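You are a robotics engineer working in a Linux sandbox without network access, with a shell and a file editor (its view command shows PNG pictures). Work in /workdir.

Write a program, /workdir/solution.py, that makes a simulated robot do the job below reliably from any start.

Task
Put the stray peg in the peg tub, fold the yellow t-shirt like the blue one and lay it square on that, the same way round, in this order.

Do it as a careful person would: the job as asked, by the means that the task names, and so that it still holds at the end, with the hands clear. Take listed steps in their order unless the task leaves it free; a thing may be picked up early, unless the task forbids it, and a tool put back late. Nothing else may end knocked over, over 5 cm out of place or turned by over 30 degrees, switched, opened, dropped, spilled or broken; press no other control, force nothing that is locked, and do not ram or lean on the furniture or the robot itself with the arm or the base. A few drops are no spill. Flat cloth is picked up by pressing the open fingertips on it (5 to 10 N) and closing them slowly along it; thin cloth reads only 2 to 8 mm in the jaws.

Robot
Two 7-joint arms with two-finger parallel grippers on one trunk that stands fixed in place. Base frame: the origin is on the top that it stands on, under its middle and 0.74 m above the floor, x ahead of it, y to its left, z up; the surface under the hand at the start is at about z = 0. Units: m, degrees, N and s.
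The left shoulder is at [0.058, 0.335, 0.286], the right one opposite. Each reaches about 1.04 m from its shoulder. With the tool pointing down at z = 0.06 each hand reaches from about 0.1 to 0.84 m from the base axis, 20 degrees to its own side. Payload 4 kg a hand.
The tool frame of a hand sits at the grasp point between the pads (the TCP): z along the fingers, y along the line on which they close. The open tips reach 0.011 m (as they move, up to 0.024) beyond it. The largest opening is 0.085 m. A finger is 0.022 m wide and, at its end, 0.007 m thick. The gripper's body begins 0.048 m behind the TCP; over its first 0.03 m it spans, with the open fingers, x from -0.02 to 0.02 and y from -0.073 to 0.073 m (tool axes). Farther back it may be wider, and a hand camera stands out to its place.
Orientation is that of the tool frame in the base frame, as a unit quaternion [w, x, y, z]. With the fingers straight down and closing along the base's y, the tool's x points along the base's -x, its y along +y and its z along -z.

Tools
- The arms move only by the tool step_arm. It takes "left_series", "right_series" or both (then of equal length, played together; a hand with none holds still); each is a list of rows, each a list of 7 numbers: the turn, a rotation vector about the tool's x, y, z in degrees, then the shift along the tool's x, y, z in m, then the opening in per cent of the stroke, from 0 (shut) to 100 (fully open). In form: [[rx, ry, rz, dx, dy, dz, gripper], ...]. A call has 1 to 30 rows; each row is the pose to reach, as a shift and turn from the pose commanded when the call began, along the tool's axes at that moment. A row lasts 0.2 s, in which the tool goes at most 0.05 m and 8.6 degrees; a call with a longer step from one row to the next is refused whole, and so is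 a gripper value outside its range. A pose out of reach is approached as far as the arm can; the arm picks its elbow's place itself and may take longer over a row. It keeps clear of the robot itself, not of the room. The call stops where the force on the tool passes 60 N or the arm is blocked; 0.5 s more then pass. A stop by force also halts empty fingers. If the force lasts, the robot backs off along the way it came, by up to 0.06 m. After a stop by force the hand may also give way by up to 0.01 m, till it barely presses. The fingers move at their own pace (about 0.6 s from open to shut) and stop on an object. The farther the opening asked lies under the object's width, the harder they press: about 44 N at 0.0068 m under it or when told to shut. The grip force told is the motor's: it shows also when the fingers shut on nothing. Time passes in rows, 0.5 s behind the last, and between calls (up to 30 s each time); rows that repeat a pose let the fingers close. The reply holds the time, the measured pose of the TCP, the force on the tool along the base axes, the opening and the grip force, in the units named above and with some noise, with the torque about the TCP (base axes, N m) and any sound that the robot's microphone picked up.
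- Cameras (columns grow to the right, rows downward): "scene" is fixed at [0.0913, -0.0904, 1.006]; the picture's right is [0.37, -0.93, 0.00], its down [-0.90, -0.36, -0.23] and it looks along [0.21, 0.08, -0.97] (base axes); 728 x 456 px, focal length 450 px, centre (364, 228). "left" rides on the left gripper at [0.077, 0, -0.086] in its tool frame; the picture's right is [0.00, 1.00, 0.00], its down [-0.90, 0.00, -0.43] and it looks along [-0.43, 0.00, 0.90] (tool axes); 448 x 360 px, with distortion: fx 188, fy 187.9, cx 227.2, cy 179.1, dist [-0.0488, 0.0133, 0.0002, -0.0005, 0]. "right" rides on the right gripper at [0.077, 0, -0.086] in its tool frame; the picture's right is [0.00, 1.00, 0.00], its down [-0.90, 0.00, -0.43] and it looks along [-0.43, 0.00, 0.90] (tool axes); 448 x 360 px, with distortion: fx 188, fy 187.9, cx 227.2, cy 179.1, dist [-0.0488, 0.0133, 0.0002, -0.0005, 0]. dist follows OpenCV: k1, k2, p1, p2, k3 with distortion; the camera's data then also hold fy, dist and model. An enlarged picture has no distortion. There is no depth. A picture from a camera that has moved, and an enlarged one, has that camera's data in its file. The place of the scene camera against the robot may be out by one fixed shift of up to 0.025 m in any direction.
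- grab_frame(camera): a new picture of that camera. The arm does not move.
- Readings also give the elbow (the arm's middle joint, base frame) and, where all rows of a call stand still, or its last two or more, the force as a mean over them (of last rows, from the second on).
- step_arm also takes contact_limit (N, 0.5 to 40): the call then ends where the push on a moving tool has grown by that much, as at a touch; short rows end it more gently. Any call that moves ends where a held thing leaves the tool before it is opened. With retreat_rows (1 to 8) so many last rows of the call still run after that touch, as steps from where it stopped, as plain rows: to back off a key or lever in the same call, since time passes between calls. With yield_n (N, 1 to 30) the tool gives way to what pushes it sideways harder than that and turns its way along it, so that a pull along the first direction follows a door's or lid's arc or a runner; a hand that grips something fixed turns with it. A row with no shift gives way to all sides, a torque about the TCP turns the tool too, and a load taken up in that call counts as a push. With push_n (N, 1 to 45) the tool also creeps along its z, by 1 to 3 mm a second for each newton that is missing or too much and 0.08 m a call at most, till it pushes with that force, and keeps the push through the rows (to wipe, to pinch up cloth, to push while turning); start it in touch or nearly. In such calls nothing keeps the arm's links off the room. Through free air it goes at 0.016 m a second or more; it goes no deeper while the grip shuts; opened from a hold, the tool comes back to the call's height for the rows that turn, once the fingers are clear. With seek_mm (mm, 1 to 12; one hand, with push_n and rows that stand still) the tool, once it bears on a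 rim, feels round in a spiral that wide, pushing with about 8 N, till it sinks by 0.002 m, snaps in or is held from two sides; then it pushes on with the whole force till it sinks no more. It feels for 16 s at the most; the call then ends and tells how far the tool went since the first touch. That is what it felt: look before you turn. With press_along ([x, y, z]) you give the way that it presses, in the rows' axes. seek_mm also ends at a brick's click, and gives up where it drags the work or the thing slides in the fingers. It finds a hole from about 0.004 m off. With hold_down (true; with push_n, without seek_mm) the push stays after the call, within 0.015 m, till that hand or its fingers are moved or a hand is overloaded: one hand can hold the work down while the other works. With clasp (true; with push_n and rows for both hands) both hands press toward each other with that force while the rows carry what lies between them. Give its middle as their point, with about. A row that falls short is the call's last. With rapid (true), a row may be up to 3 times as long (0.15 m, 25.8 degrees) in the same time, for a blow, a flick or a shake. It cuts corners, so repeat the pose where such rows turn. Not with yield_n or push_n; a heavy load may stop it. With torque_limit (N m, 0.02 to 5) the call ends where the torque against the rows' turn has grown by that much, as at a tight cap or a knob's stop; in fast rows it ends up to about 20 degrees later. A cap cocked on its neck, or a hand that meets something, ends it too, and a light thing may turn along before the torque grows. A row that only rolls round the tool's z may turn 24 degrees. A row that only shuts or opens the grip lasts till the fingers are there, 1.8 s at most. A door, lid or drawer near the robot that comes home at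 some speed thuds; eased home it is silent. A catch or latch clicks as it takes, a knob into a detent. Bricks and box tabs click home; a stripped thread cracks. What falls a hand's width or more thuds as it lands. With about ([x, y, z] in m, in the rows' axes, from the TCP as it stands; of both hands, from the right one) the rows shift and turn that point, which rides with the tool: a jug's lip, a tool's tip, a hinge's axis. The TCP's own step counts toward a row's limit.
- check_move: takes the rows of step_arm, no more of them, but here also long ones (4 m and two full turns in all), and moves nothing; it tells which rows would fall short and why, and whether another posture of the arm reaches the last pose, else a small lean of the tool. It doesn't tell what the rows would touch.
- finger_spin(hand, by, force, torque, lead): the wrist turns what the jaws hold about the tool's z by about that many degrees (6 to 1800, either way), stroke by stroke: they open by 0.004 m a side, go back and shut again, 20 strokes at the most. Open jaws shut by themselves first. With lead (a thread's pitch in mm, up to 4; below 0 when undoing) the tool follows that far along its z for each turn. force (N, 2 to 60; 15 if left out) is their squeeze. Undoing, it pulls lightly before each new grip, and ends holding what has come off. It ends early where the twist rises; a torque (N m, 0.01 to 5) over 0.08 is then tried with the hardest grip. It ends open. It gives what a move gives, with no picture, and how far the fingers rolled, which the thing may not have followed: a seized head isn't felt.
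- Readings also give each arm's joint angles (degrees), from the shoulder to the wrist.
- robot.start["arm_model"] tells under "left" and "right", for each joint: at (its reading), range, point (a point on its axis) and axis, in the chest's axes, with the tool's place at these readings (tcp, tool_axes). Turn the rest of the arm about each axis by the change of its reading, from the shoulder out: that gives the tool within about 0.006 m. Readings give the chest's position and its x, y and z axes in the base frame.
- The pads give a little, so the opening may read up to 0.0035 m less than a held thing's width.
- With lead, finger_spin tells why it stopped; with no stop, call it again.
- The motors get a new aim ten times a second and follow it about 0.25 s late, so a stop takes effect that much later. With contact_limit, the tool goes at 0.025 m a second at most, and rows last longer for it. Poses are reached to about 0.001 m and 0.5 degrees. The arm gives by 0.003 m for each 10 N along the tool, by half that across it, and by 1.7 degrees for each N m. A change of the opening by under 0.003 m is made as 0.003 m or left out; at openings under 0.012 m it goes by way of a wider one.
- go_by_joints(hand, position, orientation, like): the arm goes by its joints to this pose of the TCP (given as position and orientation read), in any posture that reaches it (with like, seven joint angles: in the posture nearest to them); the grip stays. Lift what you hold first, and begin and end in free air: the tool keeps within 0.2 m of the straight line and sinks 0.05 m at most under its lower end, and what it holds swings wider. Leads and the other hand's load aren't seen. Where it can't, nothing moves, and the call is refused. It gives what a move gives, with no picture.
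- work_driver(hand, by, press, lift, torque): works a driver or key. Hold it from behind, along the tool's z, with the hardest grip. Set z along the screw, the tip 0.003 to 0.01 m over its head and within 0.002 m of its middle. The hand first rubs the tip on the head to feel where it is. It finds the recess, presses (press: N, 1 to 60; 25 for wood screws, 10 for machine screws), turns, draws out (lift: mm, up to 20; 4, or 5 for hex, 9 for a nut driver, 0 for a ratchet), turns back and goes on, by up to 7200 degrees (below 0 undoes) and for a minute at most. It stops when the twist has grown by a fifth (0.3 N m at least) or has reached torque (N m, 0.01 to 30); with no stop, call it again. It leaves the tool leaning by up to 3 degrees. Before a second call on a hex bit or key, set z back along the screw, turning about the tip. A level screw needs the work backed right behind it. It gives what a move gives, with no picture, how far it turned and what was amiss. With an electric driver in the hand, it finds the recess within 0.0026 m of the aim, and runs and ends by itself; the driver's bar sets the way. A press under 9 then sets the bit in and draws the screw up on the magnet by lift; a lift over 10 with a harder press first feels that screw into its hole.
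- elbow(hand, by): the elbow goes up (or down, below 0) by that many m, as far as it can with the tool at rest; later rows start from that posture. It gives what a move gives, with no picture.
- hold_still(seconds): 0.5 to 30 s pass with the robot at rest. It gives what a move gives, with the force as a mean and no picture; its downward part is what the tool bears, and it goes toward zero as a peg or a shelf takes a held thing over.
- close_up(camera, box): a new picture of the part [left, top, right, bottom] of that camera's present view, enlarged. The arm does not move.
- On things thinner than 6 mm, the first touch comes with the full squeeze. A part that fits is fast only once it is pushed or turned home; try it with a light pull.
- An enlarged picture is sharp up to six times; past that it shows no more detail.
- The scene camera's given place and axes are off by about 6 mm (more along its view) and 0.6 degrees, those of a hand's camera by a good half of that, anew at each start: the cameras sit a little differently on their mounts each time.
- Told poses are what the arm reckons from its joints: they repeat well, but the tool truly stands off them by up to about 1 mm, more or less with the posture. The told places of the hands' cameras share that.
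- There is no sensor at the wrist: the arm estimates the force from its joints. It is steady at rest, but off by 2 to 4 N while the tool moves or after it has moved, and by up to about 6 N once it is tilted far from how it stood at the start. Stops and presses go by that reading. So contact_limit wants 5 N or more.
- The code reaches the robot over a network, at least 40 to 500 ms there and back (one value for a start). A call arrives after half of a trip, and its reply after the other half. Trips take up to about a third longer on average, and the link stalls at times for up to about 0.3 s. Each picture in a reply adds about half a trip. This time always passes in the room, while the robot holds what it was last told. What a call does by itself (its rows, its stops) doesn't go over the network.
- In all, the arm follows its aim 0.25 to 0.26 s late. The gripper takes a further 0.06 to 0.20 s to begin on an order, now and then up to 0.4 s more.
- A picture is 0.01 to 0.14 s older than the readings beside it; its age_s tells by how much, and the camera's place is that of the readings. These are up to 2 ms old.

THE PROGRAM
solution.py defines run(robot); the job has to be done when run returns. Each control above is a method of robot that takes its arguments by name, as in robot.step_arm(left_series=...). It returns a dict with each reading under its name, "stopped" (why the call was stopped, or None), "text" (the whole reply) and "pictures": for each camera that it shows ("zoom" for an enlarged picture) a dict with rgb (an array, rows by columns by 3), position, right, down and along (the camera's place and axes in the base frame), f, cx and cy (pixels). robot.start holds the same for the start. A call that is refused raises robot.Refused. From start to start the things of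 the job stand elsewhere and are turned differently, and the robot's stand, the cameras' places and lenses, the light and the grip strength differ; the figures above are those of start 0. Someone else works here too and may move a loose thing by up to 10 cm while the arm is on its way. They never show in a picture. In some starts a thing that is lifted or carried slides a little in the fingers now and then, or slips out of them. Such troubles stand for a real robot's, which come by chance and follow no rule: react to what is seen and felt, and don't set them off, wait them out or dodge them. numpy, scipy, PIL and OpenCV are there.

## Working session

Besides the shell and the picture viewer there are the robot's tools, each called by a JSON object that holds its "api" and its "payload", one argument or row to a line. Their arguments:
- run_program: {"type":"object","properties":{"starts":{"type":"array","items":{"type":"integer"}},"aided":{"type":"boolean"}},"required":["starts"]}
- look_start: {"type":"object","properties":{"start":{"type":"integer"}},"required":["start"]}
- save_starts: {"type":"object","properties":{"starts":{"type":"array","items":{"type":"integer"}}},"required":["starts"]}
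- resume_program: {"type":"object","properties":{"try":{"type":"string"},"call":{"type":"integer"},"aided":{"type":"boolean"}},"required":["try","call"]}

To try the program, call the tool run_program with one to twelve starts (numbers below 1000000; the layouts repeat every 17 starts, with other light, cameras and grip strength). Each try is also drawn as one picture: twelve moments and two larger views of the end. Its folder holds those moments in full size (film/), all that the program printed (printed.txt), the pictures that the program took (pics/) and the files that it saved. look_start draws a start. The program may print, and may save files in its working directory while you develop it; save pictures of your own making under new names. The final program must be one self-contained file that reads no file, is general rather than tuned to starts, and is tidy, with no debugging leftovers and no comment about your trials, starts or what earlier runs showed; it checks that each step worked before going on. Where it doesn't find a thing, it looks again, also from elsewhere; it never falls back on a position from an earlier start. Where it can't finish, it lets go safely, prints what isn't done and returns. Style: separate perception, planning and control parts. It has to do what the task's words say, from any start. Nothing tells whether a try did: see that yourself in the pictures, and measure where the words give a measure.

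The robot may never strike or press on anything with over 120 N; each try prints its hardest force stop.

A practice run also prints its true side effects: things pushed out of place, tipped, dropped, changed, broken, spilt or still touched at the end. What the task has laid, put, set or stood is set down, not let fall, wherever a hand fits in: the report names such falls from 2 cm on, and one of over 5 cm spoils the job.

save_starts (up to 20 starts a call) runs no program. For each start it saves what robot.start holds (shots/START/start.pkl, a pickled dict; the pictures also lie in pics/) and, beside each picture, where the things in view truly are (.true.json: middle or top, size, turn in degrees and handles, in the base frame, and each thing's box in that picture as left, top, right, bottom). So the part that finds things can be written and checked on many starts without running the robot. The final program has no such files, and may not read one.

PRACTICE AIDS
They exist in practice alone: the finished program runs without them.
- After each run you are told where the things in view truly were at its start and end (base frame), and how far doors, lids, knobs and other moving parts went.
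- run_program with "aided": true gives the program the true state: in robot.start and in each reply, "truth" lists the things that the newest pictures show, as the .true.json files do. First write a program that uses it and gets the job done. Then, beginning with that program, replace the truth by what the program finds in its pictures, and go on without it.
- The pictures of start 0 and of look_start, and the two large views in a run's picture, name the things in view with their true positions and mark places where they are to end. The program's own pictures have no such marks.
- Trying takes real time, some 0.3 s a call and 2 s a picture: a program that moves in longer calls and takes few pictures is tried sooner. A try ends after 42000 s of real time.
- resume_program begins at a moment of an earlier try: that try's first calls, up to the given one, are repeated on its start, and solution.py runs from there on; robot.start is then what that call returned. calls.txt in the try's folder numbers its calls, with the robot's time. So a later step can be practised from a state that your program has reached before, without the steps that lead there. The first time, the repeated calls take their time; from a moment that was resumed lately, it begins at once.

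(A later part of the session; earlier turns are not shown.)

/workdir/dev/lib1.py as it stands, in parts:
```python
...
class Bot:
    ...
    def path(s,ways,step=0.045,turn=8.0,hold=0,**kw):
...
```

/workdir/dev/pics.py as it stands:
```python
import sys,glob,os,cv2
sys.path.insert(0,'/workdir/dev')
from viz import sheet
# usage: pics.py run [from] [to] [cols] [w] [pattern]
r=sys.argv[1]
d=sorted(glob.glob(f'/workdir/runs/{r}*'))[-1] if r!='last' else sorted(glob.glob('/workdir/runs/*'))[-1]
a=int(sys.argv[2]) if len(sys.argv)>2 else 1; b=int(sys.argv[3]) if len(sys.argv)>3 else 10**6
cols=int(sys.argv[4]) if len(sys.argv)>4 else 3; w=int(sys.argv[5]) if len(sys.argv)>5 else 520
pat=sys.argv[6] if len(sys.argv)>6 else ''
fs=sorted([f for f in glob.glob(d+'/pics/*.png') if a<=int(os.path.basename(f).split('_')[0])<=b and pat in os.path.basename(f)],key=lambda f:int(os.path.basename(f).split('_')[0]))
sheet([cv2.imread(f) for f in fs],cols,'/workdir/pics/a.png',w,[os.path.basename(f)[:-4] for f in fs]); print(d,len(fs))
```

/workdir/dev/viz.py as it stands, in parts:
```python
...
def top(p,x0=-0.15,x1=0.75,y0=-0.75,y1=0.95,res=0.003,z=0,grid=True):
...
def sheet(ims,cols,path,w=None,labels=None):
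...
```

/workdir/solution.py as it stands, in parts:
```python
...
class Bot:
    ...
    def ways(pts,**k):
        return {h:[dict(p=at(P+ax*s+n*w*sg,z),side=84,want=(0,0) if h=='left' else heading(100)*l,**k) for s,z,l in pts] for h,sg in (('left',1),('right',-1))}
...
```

```bash
cd /workdir; cat dev/viz.py dev/tv.py dev/show.sh; cat dev/e7.py; cat dev/kin.py
```

```text
import cv2, numpy as np, pickle, json
def load_pic(path):
    d=json.load(open(path.replace('.png','.json')))
    d={k:(np.array(v) if isinstance(v,list) else v) for k,v in d.items()}
    d['rgb']=cv2.imread(path)[:,:,::-1].copy(); return d
def project(p,P):
    d=P-p['position']; z=d@p['along']; x=(d@p['right'])/z; y=(d@p['down'])/z
    if 'dist' in p:
        k1,k2,p1,p2,k3=p['dist']; r=x*x+y*y; s=1+k1*r+k2*r*r+k3*r**3
        x,y=x*s+2*p1*x*y+p2*(r+2*x*x), y*s+p1*(r+2*y*y)+2*p2*x*y
    u=p['f']*x+p['cx']; v=p.get('fy',p['f'])*y+p['cy']
    u[z<=0.01]=-100
    return u,v
def top(p,x0=-0.15,x1=0.75,y0=-0.75,y1=0.95,res=0.003,z=0,grid=True):
    xs=np.arange(x1,x0,-res); ys=np.arange(y1,y0,-res)
    X,Y=np.meshgrid(xs,ys,indexing='ij'); P=np.stack([X,Y,np.full_like(X,z)],-1)
    u,v=project(p,P)
    im=cv2.remap(np.ascontiguousarray(p['rgb'][:,:,::-1]),u.astype('f4'),v.astype('f4'),cv2.INTER_LINEAR)
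    if grid:
        for x in np.arange(-0.2,1,0.1):
            for y in np.arange(-0.8,1,0.1):
                c=(int(round((y1-y)/res)),int(round((x1-x)/res)))
                cv2.circle(im,c,2 if abs(y)<1e-6 or abs(x)<1e-6 else 1,(255,255,255),-1)
    return im
def sheet(ims,cols,path,w=None,labels=None):
    if w: ims=[cv2.resize(i,(w,int(w*i.shape[0]/i.shape[1])),interpolation=cv2.INTER_AREA if i.shape[1]>w else cv2.INTER_CUBIC) for i in ims]
    H=max(i.shape[0] for i in ims); W=max(i.shape[1] for i in ims)
    rows=(len(ims)+cols-1)//cols
    o=np.zeros((rows*H,cols*W,3),np.uint8)
    for k,i in enumerate(ims):
        r,c=divmod(k,cols); o[r*H:r*H+i.shape[0],c*W:c*W+i.shape[1]]=i
        cv2.putText(o,str(labels[k] if labels else k),(c*W+3,r*H+14),0,0.5,(255,255,255),1)
    cv2.imwrite(path,o)
"""tv.py run [k ...]: stereo top view of the k-th last pairs of zoom pictures (start-10 alignment)"""
import sys,glob,os; sys.path.insert(0,'/workdir/dev')
from viz import *
res=0.0015
def sgm(C,p1,p2):
    out=np.zeros_like(C)
    for ax in (1,2):
        c=np.moveaxis(C,ax,0); o=np.moveaxis(out,ax,0)
        for rng in (range(len(c)),range(len(c)-1,-1,-1)):
            L=None
            for i in rng:
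                if L is None: L=c[i].copy()
                else:
                    m=L.min(0); n=np.minimum(L,m+p2); n[1:]=np.minimum(n[1:],L[:-1]+p1); n[:-1]=np.minimum(n[:-1],L[1:]+p1); L=c[i]+n-m
                o[i]+=L
    return out
def stereo(A,B,x0=0.1,x1=0.66,yc=None):
    if yc is None: yc=(A['position'][1]+B['position'][1])/2
    xs=np.arange(x1,x0,-res); ys=np.arange(yc+0.28,yc-0.28,-res)
    X,Y=np.meshgrid(xs,ys,indexing='ij')
    D=np.stack([X,Y-yc+0.04,X*0+1],-1)@np.array([[-0.00359184,0.00783673],[-0.00666667,0.00047619],[0.01292204,-0.00814224]])
    def get(p,im,z,s):
        u,v=project(p,np.stack([X+s*D[...,0]/2,Y+s*D[...,1]/2,z+0*X],-1))
        return cv2.remap(im,u.astype('f4'),v.astype('f4'),cv2.INTER_CUBIC)
    def warp(p,g,z,s):
        w=get(p,g,z,s); w=cv2.GaussianBlur(w,(0,0),1.0)-cv2.GaussianBlur(w,(0,0),3.0)
        return w/np.sqrt(cv2.GaussianBlur(w*w,(0,0),2.5)+1e-6)
    ga,gb=[np.log(p['rgb'].astype('f4')@np.array([.5,.4,.1],'f4')+10) for p in (A,B)]
    zs=np.arange(-0.004,0.095,0.0025)
    S=np.array([cv2.GaussianBlur(warp(A,ga,z,-1)*warp(B,gb,z,1),(0,0),2) for z in zs]).astype('f4')
    T=-sgm(1-S,0.4,4)
    k=T.argmax(0).clip(1,len(zs)-2); i,j=np.indices(k.shape)
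    a,b,c=T[k-1,i,j],T[k,i,j],T[k+1,i,j]
    H=zs[k]+0.0025*np.clip(0.5*(a-c)/(a-2*b+c-1e-9),-1,1)
    ca,cb=get(A,A['rgb'],H,-1),get(B,B['rgb'],H,1)
    def yel(c): c=c.astype('f4'); return (c[...,2]<0.4*c[...,0])&(c[...,1]>0.5*c[...,0])&(c[...,0]>60)
    m=yel(ca)&yel(cb)
    cs,_=cv2.findContours(m.astype('u1'),cv2.RETR_EXTERNAL,cv2.CHAIN_APPROX_NONE); c=max(cs,key=cv2.contourArea)
    m=cv2.drawContours(np.zeros(m.shape,'u1'),[c],-1,1,-1)>0
    poly=cv2.approxPolyDP(c,5,True)[:,0]
    print('area %.4f'%(m.sum()*res*res),' '.join('(%.3f,%.3f)'%(xs[i],ys[j]) for j,i in poly))
    im=np.where(m[...,None],cb,get(B,B['rgb'],0*H,1))[:,:,::-1].copy()
    hm=cv2.applyColorMap(np.clip((H+0.003)/HM*255,0,255).astype('u1'),cv2.COLORMAP_TURBO)*m[...,None]
    out=[]
    for o in (im,hm):
        o=cv2.resize(o,None,fx=1.3,fy=1.3)
        for x in np.arange(0.1,0.7,0.1):
            for y in np.arange(-0.4,0.8,0.1):
                c=(int(round((ys[0]-y)/res*1.3)),int(round((xs[0]-x)/res*1.3)))
                cv2.circle(o,c,3 if abs(y)<1e-6 and abs(x-.4)<1e-6 else 1,(255,255,255),-1)
        out.append(o)
    return out
HM=0.05
if __name__=='__main__':
    r=sys.argv[1]
    d=sorted(glob.glob(f'/workdir/runs/{r}*'))[-1] if r!='last' else sorted(glob.glob('/workdir/runs/*'))[-1]
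    fs=sorted(glob.glob(d+'/pics/*zoom.png'),key=lambda f:int(os.path.basename(f).split('_')[0]))
    P=[p for p in map(load_pic,fs) if p['position'][2]<0.7]
    P=P[len(P)%2:]; pairs=list(zip(P[::2],P[1::2])); n=int(sys.argv[2]) if len(sys.argv)>2 else len(pairs)
    if len(sys.argv)>3: HM=float(sys.argv[3])
    o=[stereo(*p) for p in pairs[-n:]]
    sheet([x[0] for x in o]+[x[1] for x in o],len(o) if len(o)>1 else 2,'/workdir/pics/b.png',None if len(o)<4 else 400)
#!/bin/bash
# show.sh first_pic cols width
cd /workdir; date; d=$(ls -d runs/* | tail -1); echo $d; cut -c1-${4:-260} $d/log.txt | sed 's/ corners.*//' | tail -${5:-30}; python3 dev/pics.py last ${1:-1} 9999 ${2:-3} ${3:-520}
def run(robot):
    b=Bot(robot)
    A={'left':V(0.368,0.099),'right':V(0.366,-0.059)}
    grip(b,{'left':(A['left'],0),'right':(A['right'],0)},prefer={'left':90,'right':90},gap=0.05)
    b.pic('left'); b.pic('right')
    if min(map(b.gap,HANDS))<0.001: return
    ax=heading(-6); n=perp(ax); P=V(0.316,0.416); w=0.081
    b.go(**{h:[dict(p=at(A[h]+V(0.03,0),0.12)),dict(p=at(A[h]+V(0.12,0),0.23)),dict(p=at(A[h]+V(0.1,0.02),0.30))] for h in HANDS}); b.pic('scene',[180,20,500,300])
    def ways(pts,**k):
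        return {h:[dict(p=at(P+ax*s+n*w*sg,z),side=84,want=(0,0) if h=='left' else heading(100)*l,**k) for s,z,l in pts] for h,sg in (('left',1),('right',-1))}
    W=ways([(-0.10,0.30,22)]); b.go(**W,hold=4); b.pic('scene',[0,60,330,380])
    b.go(**ways([(-0.09,0.26,22),(-0.02,0.21,22),(0.08,0.11,22),(0.11,0.08,22)],step=0.03))
    release(b,HANDS,gap=0.025,shift={'left':ax*0.01,'right':ax*0.01-n*0.02})
    b.go(left=dict(p=V(0.38,0.5,0.3)),right=dict(p=V(0.38,0.15,0.3)),rapid=True,step=0.12)
    look(b,yc=0.27,x=0.38)
    b.pic('left',[150,80,300,200]); b.pic('right',[60,80,210,200])
import numpy as np, pickle
from scipy.spatial.transform import Rotation as Rot
st=pickle.load(open('/workdir/shots/0/start.pkl','rb'))
def rod(a,t):
    K=np.array([[0,-a[2],a[1]],[a[2],0,-a[0]],[-a[1],a[0],0]]); return np.eye(3)+np.sin(t)*K+(1-np.cos(t))*K@K
class Chain:
    def __init__(s,start,h):
        m=start['arm_model'][h]; s.at=np.array(m['at']); s.rng=np.array(m['range'])
        s.pt=np.array(m['point'])+start['chest position']; s.ax=np.array(m['axis']); s.ax/=np.linalg.norm(s.ax,axis=1)[:,None]
        s.tcp=np.array(m['tcp'])+start['chest position']; s.R=np.array(m['tool_axes']).T
    def fk(s,q):
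        R=np.eye(3); t=np.zeros(3); P=[];A=[]
        for i in range(7):
            P.append(R@s.pt[i]+t); A.append(R@s.ax[i])
            r=rod(s.ax[i],np.radians(q[i]-s.at[i])); t=t+R@(s.pt[i]-r@s.pt[i]); R=R@r
        return R@s.tcp+t,R@s.R,np.array(P),np.array(A)
if __name__=='__main__':
    np.set_printoptions(precision=3,suppress=True)
    for h in ('left','right'):
        c=Chain(st,h)
        p,R,P,A=c.fk(np.zeros(7)); print(h,p,R,P,A,sep='\n')
    c=Chain(st,'right'); print(c.fk([24.5, 53.6, -42.2, 58.2, 12.0, 91.6, 121.6])[0])
```

```bash
cd /workdir; cat dev/layouts.py; for e in e1 e2 e3 e4 e5 e6; do echo "--- $e"; cat dev/$e.py; done; python3 -c "
import pickle
s=pickle.load(open('shots/3/start.pkl','rb'))
print(s.keys()); 
for k,p in s['pictures'].items(): print(k,{a:(b if a!='rgb' else b.shape) for a,b in p.items()})
"; ls shots/3 shots/3/pics; cat shots/3/pics/*scene*.true.json | head -c 2500
```

```text
import json,numpy as np
X=[.59,.58,.58,.52,.59,.62,.66,.48,.64,.57,.62,.53,.65,.64,.54,.62,.59]
extra={4:([0.275,0.555],75),13:([0.335,0.415],80),15:([0.365,0.26],115)}
LAY=[]
for i in range(17):
    th={}
    for c in ['scene','left','right']:
        for t in json.load(open(f'/workdir/shots/{i}/pics/000_{c}.true.json'))['things']:
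            if 'centre' in t: th.setdefault(t['name'],t)
    pile=(th['folded blue t-shirt']['centre'][:2],th['folded blue t-shirt']['yaw']) if 'folded blue t-shirt' in th else extra[i]
    LAY.append(dict(X=X[i],pile=pile,tub=(th['peg tub']['centre'][:2],th['peg tub']['yaw'])))
def sdbox(P,c,yaw,sx,sy):
    a=np.radians(yaw); d=P-np.array(c); u=np.abs(d@[np.cos(a),np.sin(a)])-sx/2; v=np.abs(d@[-np.sin(a),np.cos(a)])-sy/2
    return np.hypot(np.maximum(u,0),np.maximum(v,0))+np.minimum(np.maximum(u,v),0)
if __name__=='__main__':
    half=[(-.21,0),(-.21,.15),(0.04,.15),(0.02,.18),(.11,.225),(.21,.05)]
    def dense(pl): return np.concatenate([np.linspace(a,b,6) for a,b in zip(pl,pl[1:])])
    H=dense(half); S=np.vstack([H,H*[1,-1]]); sleeve=np.abs(S[:,1])>0.155
    C=np.stack(np.meshgrid(np.arange(.2,.5,.01),np.arange(-.25,.35,.01)),-1).reshape(-1,1,2)
    ths=list(range(0,360,20)); print('   ',*[f'{t:4d}' for t in ths])
    for i,L in enumerate(LAY):
        o=[]
        for t in ths:
            a=np.radians(t); P=C+S@np.array([[np.cos(a),np.sin(a)],[-np.sin(a),np.cos(a)]])
            d=np.minimum.reduce([sdbox(P,*L['pile'],.2,.235),sdbox(P,*L['tub'],.13,.09),L['X']-P[...,0]+0.02+0.03*sleeve,sdbox(P,(0.02,0),0,.14,.1),np.linalg.norm(P-[.06,.33],axis=-1)-.06,np.linalg.norm(P-[.06,-.33],axis=-1)-.06])
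            o.append(d.min(1).max())
        print(f'{i:3d}',*[f'{x*1000:4.0f}' for x in o])
--- e1
def run(robot):
    b=Bot(robot)
    b.go(right=(V(0.425,0.025,0.12),down(0),50),left=(V(0.3,0.45,0.4),down(0),100))
    b.pic('right')
    b.go(right=(V(0.425,0.025,0.03),None,50))
    b.pic('right')
    b.pinch(['right'])
    b.pic('right')
    b.go(right=(V(0.40,0.08,0.3),))
    b.pic()
    b.go(right=(V(0.36,0.10,0.62),down(0)),hold=5)
    b.pic()
    b.go(left=(V(0.36,0.5,0.3),Rot.from_euler('x',-60,degrees=True)*down(90)))
    b.pic('left')
--- e2
def tee(b,cam='scene'):
    r=b.r.grab_frame(camera=cam)
    t=[t for t in r['truth'] if t['name'].startswith('yellow')][0]
    print('   truth',t['own_corners'],t['neck'],t['lies_open'],t['top_z'])
    return np.array(t['own_corners']),np.array(t['neck']),np.array(t['centre'])
def run(robot):
    b=Bot(robot)
    t=[t for t in robot.start['truth'] if t['name'].startswith('yellow')][0]
    oc=np.array(t['own_corners']); c=np.array(t['centre'])
    d=oc[3]-c; yaw=np.degrees(np.arctan2(d[1],d[0]))+63
    p=oc[3]+Rot.from_euler('z',yaw,degrees=True).apply([0.016,0.005,0])
    b.go(right=(V(p[0],p[1],0.12),down(yaw),50),left=(V(0.3,0.42,0.3),down(0),50))
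    b.go(right=(V(p[0],p[1],0.028),None,50))
    b.pinch(['right'],n=5)
    y0=c[1]
    Rr=Rot.from_euler('x',35,degrees=True)*down(0)
    b.path({'right':[(V(c[0],c[1],0.3),down(0)),(V(0.3,y0+0.03,0.54),Rr)]},hold=2)
    tee(b)
    b.path({'right':[(V(0.3,y0+0.03,0.44),Rr),(V(0.3,y0-0.22,0.12),down(0))]})
    oc,neck,c=tee(b)
    p=oc[2]; d=b.pos('right')-p; d[2]=0; d/=np.linalg.norm(d); p=p+0.018*d
    b.go(left=(V(p[0],p[1],0.14),down(0),50))
    b.pic('left')
    b.go(left=(V(p[0],p[1],0.028),down(0),50))
    b.pinch(['left'],n=5)
    b.go(left=(V(0.42,y0+0.17,0.42),),right=(V(0.42,y0-0.21,0.42),),hold=3)
    tee(b)
    b.path({'left':[(V(0.48,y0+0.17,0.36),),(V(0.16,y0+0.17,0.04),)],'right':[(V(0.48,y0-0.21,0.36),),(V(0.16,y0-0.21,0.04),)]},hold=1)
    b.grip(left=50,right=50)
    b.go(left=(V(0.3,0.45,0.3),),right=(V(0.3,-0.28,0.3),))
    tee(b)
--- e3
def run(robot):
    b=Bot(robot); b.pic()
    peg=b.truth['stray peg']; tub=b.truth['peg tub']; oc=np.array(b.truth['yellow t-shirt']['own_corners'])
    p=np.array(peg['centre']); sd=b.side_for('right',p,peg['yaw'],prefer=-60)
    b.go(right=dict(p=at(p,0.12),side=sd,gap=0.085),left=dict(p=V(0.4,0.35,0.25),side=0,gap=0.04),rapid=True,step=0.12)
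    b.go(right=[dict(p=at(p+V(0,-0.008,0),0.019)),dict(gap=0.06,rows=3)])
    t=np.array(tub['centre'])
    b.go(right=[dict(p=at(p,0.04)),dict(p=V(0.3,-0.22,0.04)),dict(p=V(0.3,-0.22,0.02))])
    b.go(right=[dict(gap=0.085,rows=3),dict(p=V(0.3,-0.22,0.12))])
    b.pic(); oc=np.array(b.truth['yellow t-shirt']['own_corners'])
    e=unit(oc[1,:2]-oc[0,:2]); n=perp(e)
    g={'right':oc[0,:2]+e*0.012+n*0.002,'left':oc[1,:2]-e*0.012+n*0.002}
    b.go(**{h:dict(p=at(g[h],0.1),side=b.side_for(h,at(g[h],0.1),bearing(n),prefer=90 if h=='left' else -90),gap=0.04) for h in HANDS},rapid=True,step=0.12)
    b.pic('left')
    b.go(**{h:dict(p=at(g[h],0.03)) for h in HANDS})
    b.push_close(HANDS)
    b.pic('left'); b.pic('right')
    w=np.linalg.norm(g['left']-g['right'])/2; y=0.075
    S={'left':1,'right':-1}
    b.go(**{h:[dict(p=at(g[h]-V(0.05,0.03),0.2)),dict(p=V(0.28,y+S[h]*w,0.49),side=90*S[h])] for h in HANDS},hold=3)
    b.pic()
    b.go(**{h:[dict(p=V(0.2,y+S[h]*w,0.49)),dict(p=V(0.15,y+S[h]*w,0.48),rows=3),dict(p=V(0.2,y+S[h]*w,0.41)),dict(p=V(0.38,y+S[h]*w,0.22)),dict(p=V(0.56,y+S[h]*w,0.05),want=(-20,0)),dict(p=V(0.585,y+S[h]*w,0.03),want=(-30,0))] for h in HANDS},step=0.04)
    b.pic()
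    b.go(**{h:[dict(gap=0.03,rows=3,want=(-30,0)),dict(p=V(0.62,y+S[h]*w,0.1),want=(-30,0))] for h in HANDS})
    b.go(left=dict(p=V(0.42,0.45,0.3)),right=dict(p=V(0.42,-0.25,0.3),side=0),rapid=True,step=0.12)
    b.pic()
    b.pic('scene',[130,20,560,420])
--- e4
def run(robot):
    b=Bot(robot)
    gl=V(0.268,0.232); gr=V(0.59,0.192)
    sl=b.side_for('left',at(gl,0.1),110,prefer=20); sr=b.side_for('right',at(gr,0.1),90,prefer=0)
    L=[dict(p=at(gl,0.1),side=sl,gap=0.04)]; R=[dict(p=at(gr,0.1),side=sr,gap=0.04)]
    L2=[dict(p=V(0.26,0.14,0.2),side=0),dict(p=V(0.235,0.15,0.47)),dict(p=V(0.22,0.29,0.47)),dict(p=V(0.22,0.29,0.46),rows=3),dict(p=V(0.22,0.24,0.40)),dict(p=V(0.22,0.05,0.21)),dict(p=V(0.22,-0.12,0.06),want=(0,15)),dict(p=V(0.22,-0.145,0.035),want=(0,25))]
    R2=[dict(p=V(0.575,0.12,0.17)),dict(p=V(0.545,0.15,0.43)),dict(p=V(0.53,0.29,0.43)),dict(p=V(0.53,0.29,0.42),rows=3),dict(p=V(0.53,0.24,0.36)),dict(p=V(0.53,0.05,0.17)),dict(p=V(0.53,-0.08,0.055),want=(0,15)),dict(p=V(0.53,-0.105,0.035),want=(0,25))]
    b.check(L+[dict(p=at(gl,0.03))]+L2,R+[dict(p=at(gr,0.03))]+R2)
    b.go(L,R,rapid=True,step=0.12)
    b.pinch({'left':(gl,easy_lean('left',at(gl,0.025))),'right':(gr,easy_lean('right',at(gr,0.025)))})
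    b.pic('left'); b.pic('right')
    if not b.go(L2[:4],R2[:4]): return
    b.pic()
    if not b.go(L2[4:],R2[4:],step=0.04): return
    b.pic()
    b.go(**{h:[dict(gap=0.025,rows=3),dict(p=b.aim[h].p+V(0,-0.03,0.07),lean=b.aim[h].lean)] for h in HANDS})
    b.go(left=[dict(p=V(0.25,0.1,0.25)),dict(p=V(0.42,0.45,0.3))],right=[dict(p=V(0.5,-0.2,0.25)),dict(p=V(0.42,-0.25,0.3),side=0)],rapid=True,step=0.12)
    b.pic('scene',[130,20,560,420])
--- e5
def run(robot):
    b=Bot(robot)
    # open the flap by its sleeve
    g={'right':(V(0.305,0.003),V(0,-1))}
    b.hover(g,gap=0.05); b.pinch(g,z=0.032); b.pic('right')
    b.go(right=[dict(p=V(0.305,-0.03,0.09)),dict(p=V(0.3,-0.10,0.10)),dict(p=V(0.295,-0.16,0.04)),dict(gap=0.03),dict(p=V(0.3,-0.18,0.12))])
    g={'right':(V(0.585,-0.07),V(0,1))}
    b.hover(g,gap=0.04); b.pic('scene',[130,20,560,420]); b.pinch(g,z=0.032); b.pic('right')
    b.go(right=[dict(p=V(0.585,-0.09,0.06)),dict(p=V(0.59,-0.112,0.035)),dict(gap=0.03),dict(p=V(0.58,-0.12,0.12))])
    b.go(right=dict(p=V(0.42,-0.25,0.3),side=0),rapid=True,step=0.12)
    b.pic('scene',[130,20,560,420])
--- e6
def run(robot):
    b=Bot(robot)
    b.go(right=dict(p=V(0.55,-0.1,0.2)))
    g={'left':(V(0.220,0.14),V(1,-0.3)/1.044),'right':(V(0.224,-0.075),V(1,0.3)/1.044)}
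    b.hover(g,z=0.07,prefer={'left':60,'right':-60})
    qpinch(b,{h:(xy,V(0,0)) for h,(xy,n) in g.items()})
    b.pic('left'); b.pic('right')
    b.go(**{h:[dict(p=at(xy+V(0.05,0),0.15)),dict(p=at(xy+V(0.15,0),0.46))] for h,(xy,n) in g.items()})
    b.pic('scene',[130,20,560,420])
    b.go(**{h:[dict(p=at(xy+V(-0.03,0),0.46))] for h,(xy,n) in g.items()})
    b.go(**{h:[dict(p=at(xy+V(0.0,0),0.36)),dict(p=at(xy+V(0.3,0),0.06)),dict(p=at(xy+V(0.345,0),0.03))] for h,(xy,n) in g.items()})
    b.pic('scene',[130,20,560,420])
    b.go(**{h:[dict(gap=0.03),dict(p=at(xy+V(0.36,0),0.12))] for h,(xy,n) in g.items()})
    look(b)
dict_keys(['stopped', 'text', 'time', 'left_position', 'left_orientation', 'left_contact_force', 'left_wrist_torque', 'left_finger_gap', 'left_grip_force', 'left_joint angles', 'left_elbow', 'right_position', 'right_orientation', 'right_contact_force', 'right_wrist_torque', 'right_finger_gap', 'right_grip_force', 'right_joint angles', 'right_elbow', 'chest position', 'chest axes', 'pictures', 'arm_model'])
scene {'position': array([-0.0368, -0.1329,  0.9491]), 'right': array([ 0.3877, -0.9218,  0.    ]), 'down': array([-0.8616, -0.3623, -0.3556]), 'along': array([ 0.3278,  0.1378, -0.9346]), 'f': 547.5, 'cx': 364.0, 'cy': 228.0, 'age_s': 0.027, 'rgb': (456, 728, 3)}
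right {'position': array([ 0.3589, -0.1497,  0.3462]), 'right': array([ 0.0015,  1.    , -0.0021]), 'down': array([ 9.031e-01, -5.000e-04,  4.294e-01]), 'along': array([ 0.4294, -0.0026, -0.9031]), 'f': 188.0, 'cx': 227.2, 'cy': 179.1, 'fy': 187.9, 'dist': array([-0.0488,  0.0133,  0.0002, -0.0005,  0.    ]), 'model': 'radial', 'age_s': 0.039, 'rgb': (360, 448, 3)}
left {'position': array([0.3409, 0.1954, 0.3826]), 'right': array([-0.0015,  1.    , -0.0016]), 'down': array([0.9017, 0.0021, 0.4323]), 'along': array([ 4.323e-01, -7.000e-04, -9.017e-01]), 'f': 188.0, 'cx': 227.2, 'cy': 179.1, 'fy': 187.9, 'dist': array([-0.0488,  0.0133,  0.0002, -0.0005,  0.    ]), 'model': 'radial', 'age_s': 0.046, 'rgb': (360, 448, 3)}
shots/3:
pics
start.pkl

shots/3/pics:
000_left.json
000_left.png
000_left.true.json
000_right.json
000_right.png
000_right.true.json
000_scene.json
000_scene.png
000_scene.true.json
{"time_s": 0.0, "things": [{"name": "stray peg", "centre": [0.191, -0.005, 0.005], "size": [0.072, 0.012, 0.01], "yaw": -140.0, "tilt": 0, "foot_top_z": [0.0, 0.01], "box": [335, 263, 352, 303]}, {"name": "peg tub", "top": [0.424, -0.144, 0.004], "size": [0.124, 0.084], "yaw": 62.0}, {"name": "yellow t-shirt", "centre": [0.331, 0.186, 0.022], "corners": [[0.243, 0.234, 0.01], [0.339, 0.071, 0.02], [0.445, 0.128, 0.015], [0.402, 0.272, 0.002]], "top_z": 0.07, "own_corners": [[0.381, 0.199, 0.005], [0.364, 0.188, 0.002], [0.286, 0.237, 0.001], [0.425, 0.119, 0.001]], "lies_open": 0.23, "neck": [0.289, 0.136, 0.002], "box": [226, 127, 342, 237]}, {"name": "peg tub", "centre": [0.424, -0.144, 0.02], "size": [0.13, 0.09, 0.04], "yaw": 62.0, "tilt": 0, "foot_top_z": [0.0, 0.04], "box": [422, 157, 503, 237]}, {"name": "folded blue t-shirt", "centre": [0.363, 0.488, 0.031], "size": [0.189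, 0.229, 0.021], "yaw": 84.0, "tilt": 0, "foot_top_z": [0.021, 0.042], "box": [83, 51, 211, 163]}, {"name": "folded green t-shirt", "centre": [0.366, 0.501, 0.01], "size": [0.189, 0.229, 0.021], "yaw": 82.0, "tilt": 0, "foot_top_z": [-0.002, 0.022], "box": [135, 86, 214, 165]}]}
```

```bash
cd /workdir; python3 - <<'E'
import sys; sys.path.insert(0,'dev')
from viz import *
ims=[]
for i in range(17):
    s=pickle.load(open(f'shots/{i}/start.pkl','rb'))
    p=s['pictures']['scene']; p={k:(np.array(v) if isinstance(v,list) else v) for k,v in p.items()}
    ims.append(top(p,-0.1,0.72,-0.7,0.85,res=0.004))
sheet(ims,4,'pics/a.png')
E
```

```text
(no output)
```

View /workdir/pics/a.png

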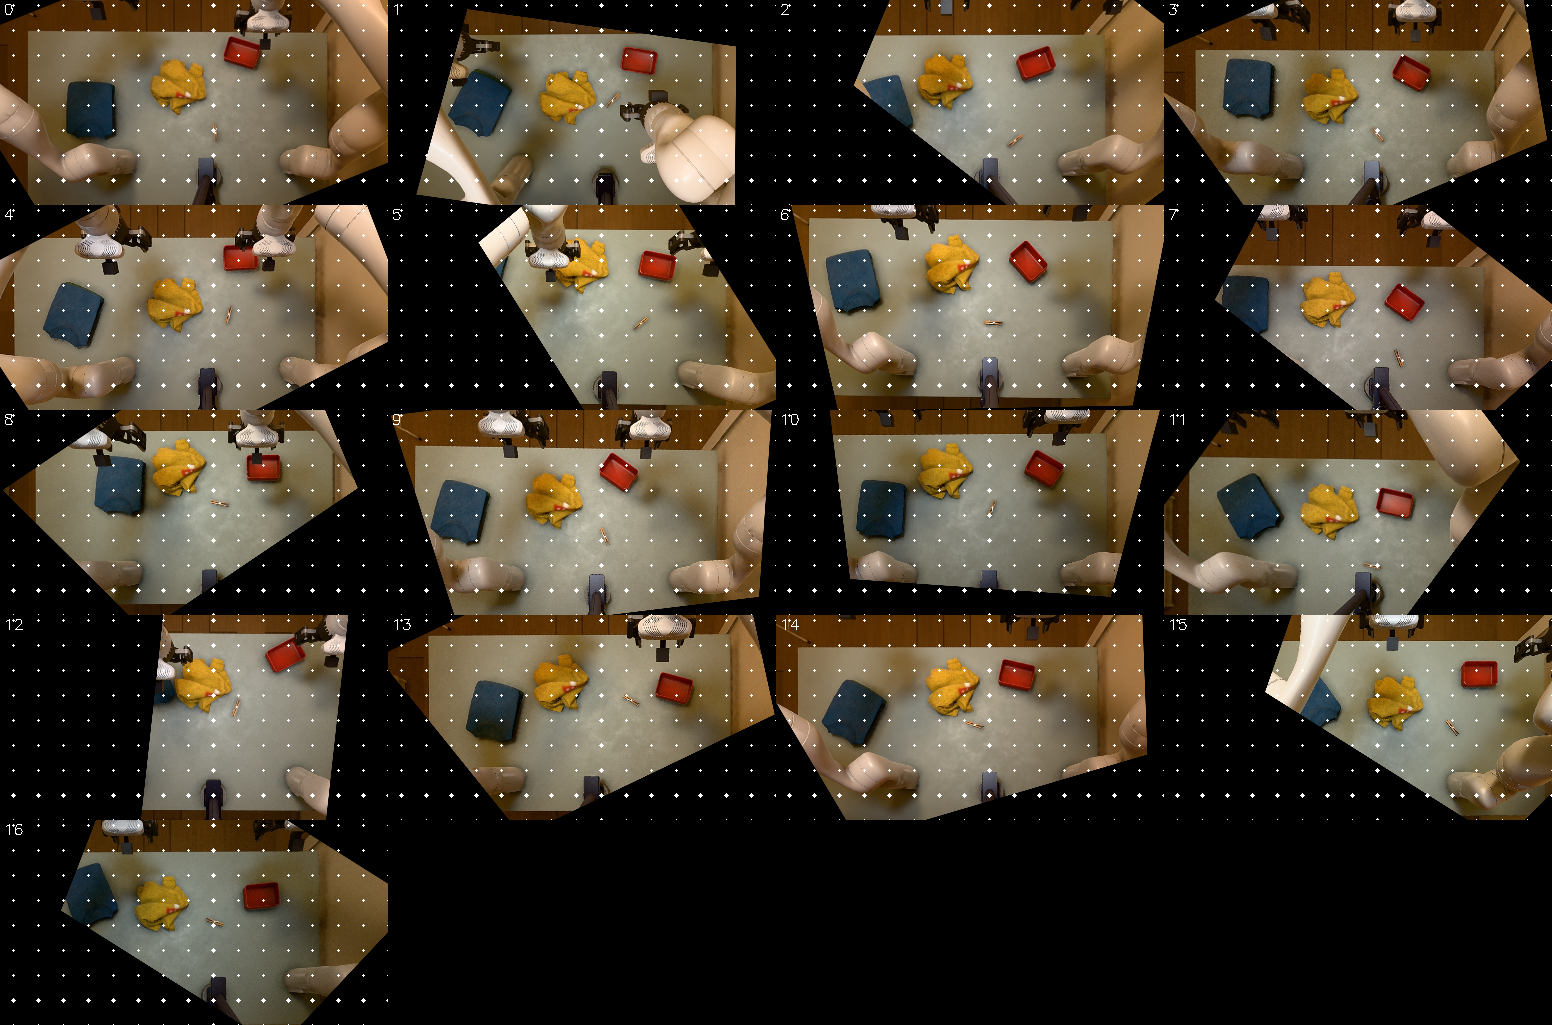

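```bash
cd /workdir; for r in 005 006 008 009 010 011; do echo $r $(ls runs/${r}*/pics | grep png | tr '\n' ' '); done; python3 - <<'E'
import sys,glob; sys.path.insert(0,'dev')
from viz import *
fs=sorted(glob.glob('runs/009*/pics/*zoom.png'))[-3:]+sorted(glob.glob('runs/010*/pics/*zoom.png'))[-3:]
print(fs)
sheet([cv2.imread(f) for f in fs],3,'pics/a.png',560)
E
python3 dev/layouts.py
```

```text
005 022_scene.png 023_scene.png 031_left.png 034_left.png 035_right.png 039_scene.png 041_scene.png 045_scene.png 046_zoom.png
006 023_scene.png 024_scene.png 030_scene.png 032_left.png 036_left.png 037_right.png 041_scene.png 044_scene.png 048_scene.png 049_zoom.png
008 052_zoom.png 057_right.png 060_zoom.png 063_right.png 066_zoom.png
009 061_zoom.png 066_zoom.png 067_zoom.png 068_left.png 069_right.png 070_zoom.png 073_left.png 074_right.png 079_zoom.png 083_zoom.png 086_zoom.png 087_zoom.png
010 062_zoom.png 068_left.png 069_right.png 072_zoom.png 076_zoom.png 079_zoom.png 080_zoom.png
011 081_zoom.png 089_zoom.png 090_zoom.png 098_zoom.png 099_zoom.png
['runs/009_start10/pics/083_zoom.png', 'runs/009_start10/pics/086_zoom.png', 'runs/009_start10/pics/087_zoom.png', 'runs/010_start10/pics/076_zoom.png', 'runs/010_start10/pics/079_zoom.png', 'runs/010_start10/pics/080_zoom.png']
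       0   20   40   60   80  100  120  140  160  180  200  220  240  260  280  300  320  340
  0   32   36   26   25   26   22   22   13   21   30   32   24   15   26   18   21   33   26
  1   32   35   33   16   24   24   15    8   21   42   31   18   14   29   11   20   35   32
  2   30   36   36   14   18   36   25   13   21   40   26   13   16   29   27   24   34   41
  3   10   16   19   10   14   25   20   -3    7   26   10    3    6   22   12   25   23   20
  4   31   36   53   34   25   42   45   21   20   60   32   33   26   47   38   35   42   46
  5   50   57   56   45   41   62   46   25   46   70   50   40   42   50   37   60   66   46
  6   70   72   73   60   59   63   55   55   58   71   61   53   55   66   59   63   66   73
  7  -10    3   23   20   12   26    1   -7   -5   10   -5   -2    5   36   18    0   10    6
  8   60   65   53   40   40   56   35   33   42   70   42   33   35   55   41   42   62   56
  9   36   17   32   20   17   16   21   13   13   38   21   23   16   23   15   21   28   33
 10   50   49   43   39   33   36   25   25   37   47   41   26   31   36   31   43   48   46
 11   20   24   42   40   38   43   15    3   11   30   11    9   25   57   39   24   23   26
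 12   29   36   27   35   24   31   24   12   14   30   31   20   29   23   26   21   25   36
 13   60   52   41   40   67   76   45   26   51   70   51   20   45   56   69   70   53   46
 14   20   21   31   13   13   16   20    3   11   34   15    7   12   17   14   14   25   23
 15   44   41   47   43   19   32   34   27   10   51   51   24   20   38   33   25   32   43
 16   38   48   43   32   52   66   45   33   31   57   33   24   35   64   48   40   54   55
```

View /workdir/pics/a.png

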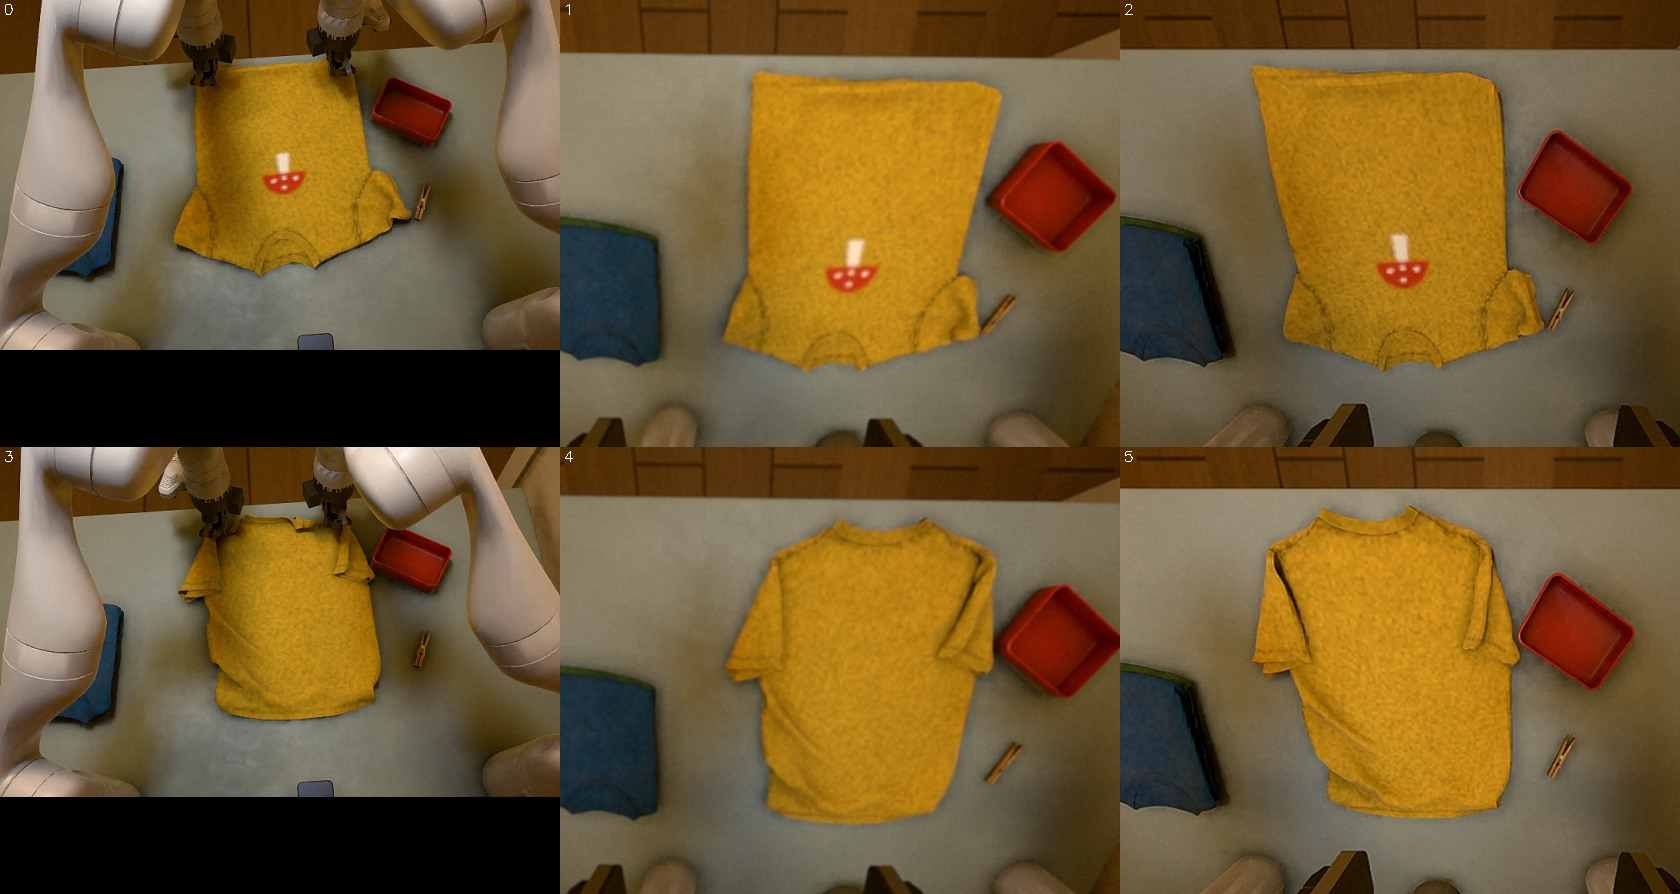

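```bash
mkdir -p /workdir/src && cd /workdir/src && cat > 00_head.py <<'E'
"""Put the stray peg in its tub, then fold the yellow t-shirt like the blue one and lay it on that.

Parts: geometry, perception, planning, control, and the job itself. Units are metres and degrees,
in the robot's base frame.
"""
import itertools
from dataclasses import dataclass, field, replace

import cv2
import numpy as np
from scipy import ndimage
from scipy.optimize import least_squares
from scipy.spatial.transform import Rotation


# ======================================================================================
# Geometry
# ======================================================================================

HANDS = ("left", "right")
OTHER = {"left": "right", "right": "left"}
OUTWARD = {"left": 1, "right": -1}
SHOULDER = {"left": np.array([0.06, 0.335, 0.286]), "right": np.array([0.06, -0.335, 0.286])}
UPPER_ARM, FOREARM, HAND_LENGTH = 0.421, 0.314, 0.31
STROKE = 0.085
CAMERA_IN_TOOL = np.array([0.077, 0.0, -0.086])


class Failure(Exception):
    """The job cannot go on."""


def vec(*values):
    return np.array(values, float)


def at(xy, z):
    return vec(xy[0], xy[1], z)


def length(v):
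    return np.linalg.norm(v, axis=-1)


def unit(v):
    return np.asarray(v, float) / np.maximum(length(v), 1e-9)[..., None]


def wrap(angle):
    return (angle + 180) % 360 - 180


def bearing(v):
    return float(np.degrees(np.arctan2(v[1], v[0])))


def heading(angle):
    return vec(np.cos(np.radians(angle)), np.sin(np.radians(angle)))


def left_of(v):
    return vec(-v[1], v[0])


def excess(x):
    return np.maximum(x, 0)


@dataclass
class Frame:
    """A place on the table with a direction; local coordinates are (ahead, to the left)."""
    origin: np.ndarray
    angle: float

    @property
    def axes(self):
        return np.array([heading(self.angle), heading(self.angle + 90)])

    def world(self, local):
        return self.origin + np.asarray(local) @ self.axes

    def local(self, world):
        return (np.asarray(world) - self.origin) @ self.axes.T


@dataclass
class Box(Frame):
    """A rectangular thing on the table; size is (along its direction, across it)."""
    size: np.ndarray
    top: float = 0.0

    def distance(self, points):
        """Distance of points from the outline, below zero inside."""
        d = np.abs(self.local(points)) - self.size / 2
        return length(excess(d)) + np.minimum(d.max(-1), 0)


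@dataclass
class Pose:
    """A hand's pose. side is the bearing of its camera from the TCP; lean is the tilt of the
    fingers from straight down, as a vector toward where their tips point."""
    p: np.ndarray
    side: float
    lean: np.ndarray
    gap: float

    @property
    def rotation(self):
        return tilt(self.lean) * Rotation.from_euler("xz", [180, self.side], degrees=True)

    def toward(self, other, t):
        return Pose(self.p + (other.p - self.p) * t, self.side + (other.side - self.side) * t,
                    self.lean + (other.lean - self.lean) * t, other.gap)


def tilt(lean):
    return Rotation.from_rotvec([lean[1], -lean[0], 0], degrees=True)


def finger_axis(lean):
    angle = np.radians(length(lean))[..., None]
    return np.concatenate([np.radians(lean) * np.sinc(angle / np.pi), -np.cos(angle)], -1)


def arm_points(hand, p, lean):
    """Elbow and wrist of an arm that holds its elbow high."""
    wrist = p - HAND_LENGTH * finger_axis(lean)
    span = length(wrist - SHOULDER[hand])[..., None]
    along = (wrist - SHOULDER[hand]) / span
    cosine = np.clip((UPPER_ARM ** 2 + span ** 2 - FOREARM ** 2) / (2 * UPPER_ARM * span), -1, 1)
    up = unit(vec(0, 0, 1) - along[..., 2:] * along)
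    return SHOULDER[hand] + UPPER_ARM * (cosine * along + np.sqrt(1 - cosine ** 2) * up), wrist


def arm_strain(hand, p, lean):
    """Zero where the arm reaches the pose with ease, else a measure of how far it is from that."""
    elbow, wrist = arm_points(hand, p, lean)
    span = length(wrist - SHOULDER[hand])
    bend = np.degrees(np.arccos(np.clip((unit(wrist - elbow) * finger_axis(lean)).sum(-1), -1, 1)))
    cramped = excess(0.27 - span) + excess(span - 0.71) + excess(-0.08 - elbow[..., 0])
    if hand == "right":
        cramped = cramped + excess(-0.37 - elbow[..., 1])
    return 200 * cramped + excess(bend - 106) + excess(22 - bend)


LEANS = np.array([v for v in itertools.product(np.arange(-72.0, 73, 2), repeat=2) if np.hypot(*v) <= 72])


def easy_lean(hand, p, wish=(0, 0)):
    """The lean nearest to the wish with which the arm reaches p."""
    wish = np.array(wish, float)
    if arm_strain(hand, p, wish) == 0:
        return wish
    return LEANS[np.argmin(20 * arm_strain(hand, p, LEANS) + length(LEANS - wish))]


def neutral_side(hand, p, lean=(0, 0)):
    """The side in the middle of the wrist's range of roll."""
    return bearing(p - HAND_LENGTH * finger_axis(np.array(lean, float)) - SHOULDER[hand])
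E
cat > 30_control.py <<'E'


# ======================================================================================
# Control
# ======================================================================================

@dataclass
class To:
    """A waypoint; what is left out stays as it is. Without a lean, the hand leans as near to the
    wish as its arm allows. It takes at least so many rows of at most that step to get there."""
    p: np.ndarray = None
    side: float = None
    lean: np.ndarray = None
    gap: float = None
    wish: tuple = (0, 0)
    rows: int = 1
    step: float = None

    def after(self, hand, pose):
        lean = self.lean
        if lean is None:
            lean = pose.lean if self.p is None else easy_lean(hand, self.p, self.wish)
        return Pose(pose.p if self.p is None else self.p, pose.side if self.side is None else self.side,
                    np.array(lean, float), pose.gap if self.gap is None else self.gap)


class Arms:
    """Moves both hands through waypoints given in the base frame."""

    def __init__(self, robot):
        self.robot = robot
        self.state = robot.hold_still(seconds=0.5)
        self.aim = {h: self.measured(h, self.gap(h) if self.gap(h) > 0.015 else 0.0) for h in HANDS}

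    def position(self, hand):
        return np.array(self.state[hand + "_position"])

    def gap(self, hand):
        return self.state[hand + "_finger_gap"]

    def force(self, hand):
        return np.array(self.state[hand + "_contact_force"])

    def measured(self, hand, gap):
        rotation = Rotation.from_quat(np.roll(self.state[hand + "_orientation"], -1))
        fingers = rotation.apply([0, 0, 1.0])
        lean = unit(fingers[:2]) * np.degrees(np.arccos(np.clip(-fingers[2], -1, 1)))
        side = bearing((tilt(lean).inv() * rotation).apply([1.0, 0, 0]))
        roll = -OUTWARD[hand] * self.state[hand + "_joint angles"][6]
        about = neutral_side(hand, self.position(hand), lean) + roll
        return Pose(self.position(hand), about + wrap(side - about), lean, gap)

    def rows(self, ways, fast):
        """The poses, row by row, that take the hands through their waypoints in step."""
        now = {h: self.aim[h] for h in ways}
        rows = {h: [] for h in ways}
        for stage in itertools.zip_longest(*ways.values(), fillvalue=To()):
            goals = {h: w.after(h, now[h]) for h, w in zip(ways, stage)}
            count = 1
            for h, w in zip(ways, stage):
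                turn = np.hypot(goals[h].side - now[h].side, length(goals[h].lean - now[h].lean))
                count = max(count, w.rows, np.ceil(turn / (22 if fast else 7.5)),
                            np.ceil(length(goals[h].p - now[h].p) / (w.step or (0.12 if fast else 0.045))))
            for h in ways:
                rows[h] += [now[h].toward(goals[h], (k + 1) / count) for k in range(int(count))]
            now = goals
        return rows

    def series(self, rows):
        """Rows of poses as the steps from the present aim that the robot takes."""
        out = {}
        for hand, poses in rows.items():
            origin, back = self.aim[hand].p, self.aim[hand].rotation.inv()
            out[hand + "_series"] = [[*(back * q.rotation).as_rotvec(degrees=True).tolist(),
                                      *back.apply(q.p - origin).tolist(),
                                      float(min(100, 100 * q.gap / STROKE))] for q in poses]
        return out

    def move(self, ways, fast=False, **options):
        """Take each hand of ways through its waypoints; tell whether all were reached."""
        rows = self.rows(ways, fast)
        if fast:
            options["rapid"] = True
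        for first in range(0, len(next(iter(rows.values()))), 30):
            part = {h: poses[first:first + 30] for h, poses in rows.items()}
            self.state = self.robot.step_arm(**self.series(part), **options)
            short = bool(self.state["stopped"]) or "out of reach" in self.state["text"]
            for h, poses in part.items():
                self.aim[h] = self.measured(h, poses[-1].gap) if short else poses[-1]
            note(self, list(part))  # DBG
            if short:
                return False
        return True
E
cat > dbg.py <<'E'
import time as _time, pickle as _pickle
_T0 = _time.time(); _log = open('log.txt', 'w')
def log(*a): print(*a, file=_log, flush=True)
def note(s, hs):
    st = s.state
    extra = [l for l in st['text'].split('\n') if not l.startswith(('time', 'left_', 'right_', 'chest', 'left joints', 'right joints', 'stops so'))]
    log(f"  [{st['time']:.1f} {_time.time()-_T0:.0f}s]", *[f"| {h[0]} {np.round(s.position(h),3)} s{s.aim[h].side:.0f} l{np.round(s.aim[h].lean)} d{np.round((s.position(h)-s.aim[h].p)*1000)} g{s.gap(h)*1000:.1f} F{st[h+'_contact_force']}" for h in hs], *(['\n    >>', extra, [st[h+'_joint angles'] for h in hs]] if extra else []))
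def dump(name, obj): _pickle.dump(obj, open(name + '.pkl', 'wb'))
E
cat > ../build.py <<'E'
"""build.py [final] [extra.py]: join src/NN_*.py into solution.py"""
import sys,glob,re
final='final' in sys.argv
parts=[open(f).read() for f in sorted(glob.glob('/workdir/src/[0-9]*.py'))]
if final:
    s=''.join(parts); s=''.join(l for l in s.splitlines(True) if '# DBG' not in l)
else:
    s=''.join(parts)+'\n\n'+open('/workdir/src/dbg.py').read()+''.join(open(f).read() for f in sys.argv[1:] if f.endswith('.py'))
compile(s,'solution.py','exec'); open('/workdir/solution.py','w').write(s); print(len(s.splitlines()),'lines')
E
cat > ../dev/s1.py <<'E'
def run(robot):
    A=Arms(robot); out={'start':robot.start['pictures']}; truth={}
    def snap(tag,box=None):
        out[tag]={}
        for h in HANDS:
            r=robot.grab_frame(camera=h) if box is None else robot.close_up(camera=h,box=box[h])
            out[tag][h]=r['pictures'][h if box is None else 'zoom']
            for t in r.get('truth',[]):
                if 'centre' in t: truth[t['name']]=t
    log({h:A.aim[h] for h in HANDS})
    A.move({h:[To(p=vec(0.36,0.05+0.2*OUTWARD[h],0.42),side=np.sign(A.aim[h].side)*90,gap=0.085),To(rows=1)] for h in HANDS},fast=True); snap('turn')
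    def look(tag,x,yc,z=0.45,lean=0,half=0.16):
        A.move({h:[To(p=vec(x,yc+half*OUTWARD[h],z),side=0,wish=(lean,0)),To()] for h in HANDS},fast=True)
        o=int(half*188/0.6)
        snap(tag,{h:[84+o*OUTWARD[h],0,370+o*OUTWARD[h],230] for h in HANDS})
    look('mid',0.38,0.08); snap('midfull')
    look('tub',0.36,-0.11,half=0.14)
    look('pile',0.38,0.42,half=0.14)
    r=robot.check_move(**A.series(A.rows({'left':[To(p=vec(0.38,0.1,0.45)),To(p=vec(1.38,0.1,0.45))]},True))); log({k:v for k,v in r.items() if k not in('pictures','truth')})
    r=robot.check_move(**A.series(A.rows({'left':[To(p=vec(0.38,0.6,0.45))]},True))); log({k:v for k,v in r.items() if k not in('pictures','truth')})
    out['truth']=truth
    dump('survey',out)
E
cd ..; python3 build.py dev/s1.py
```

```text
284 lines
```

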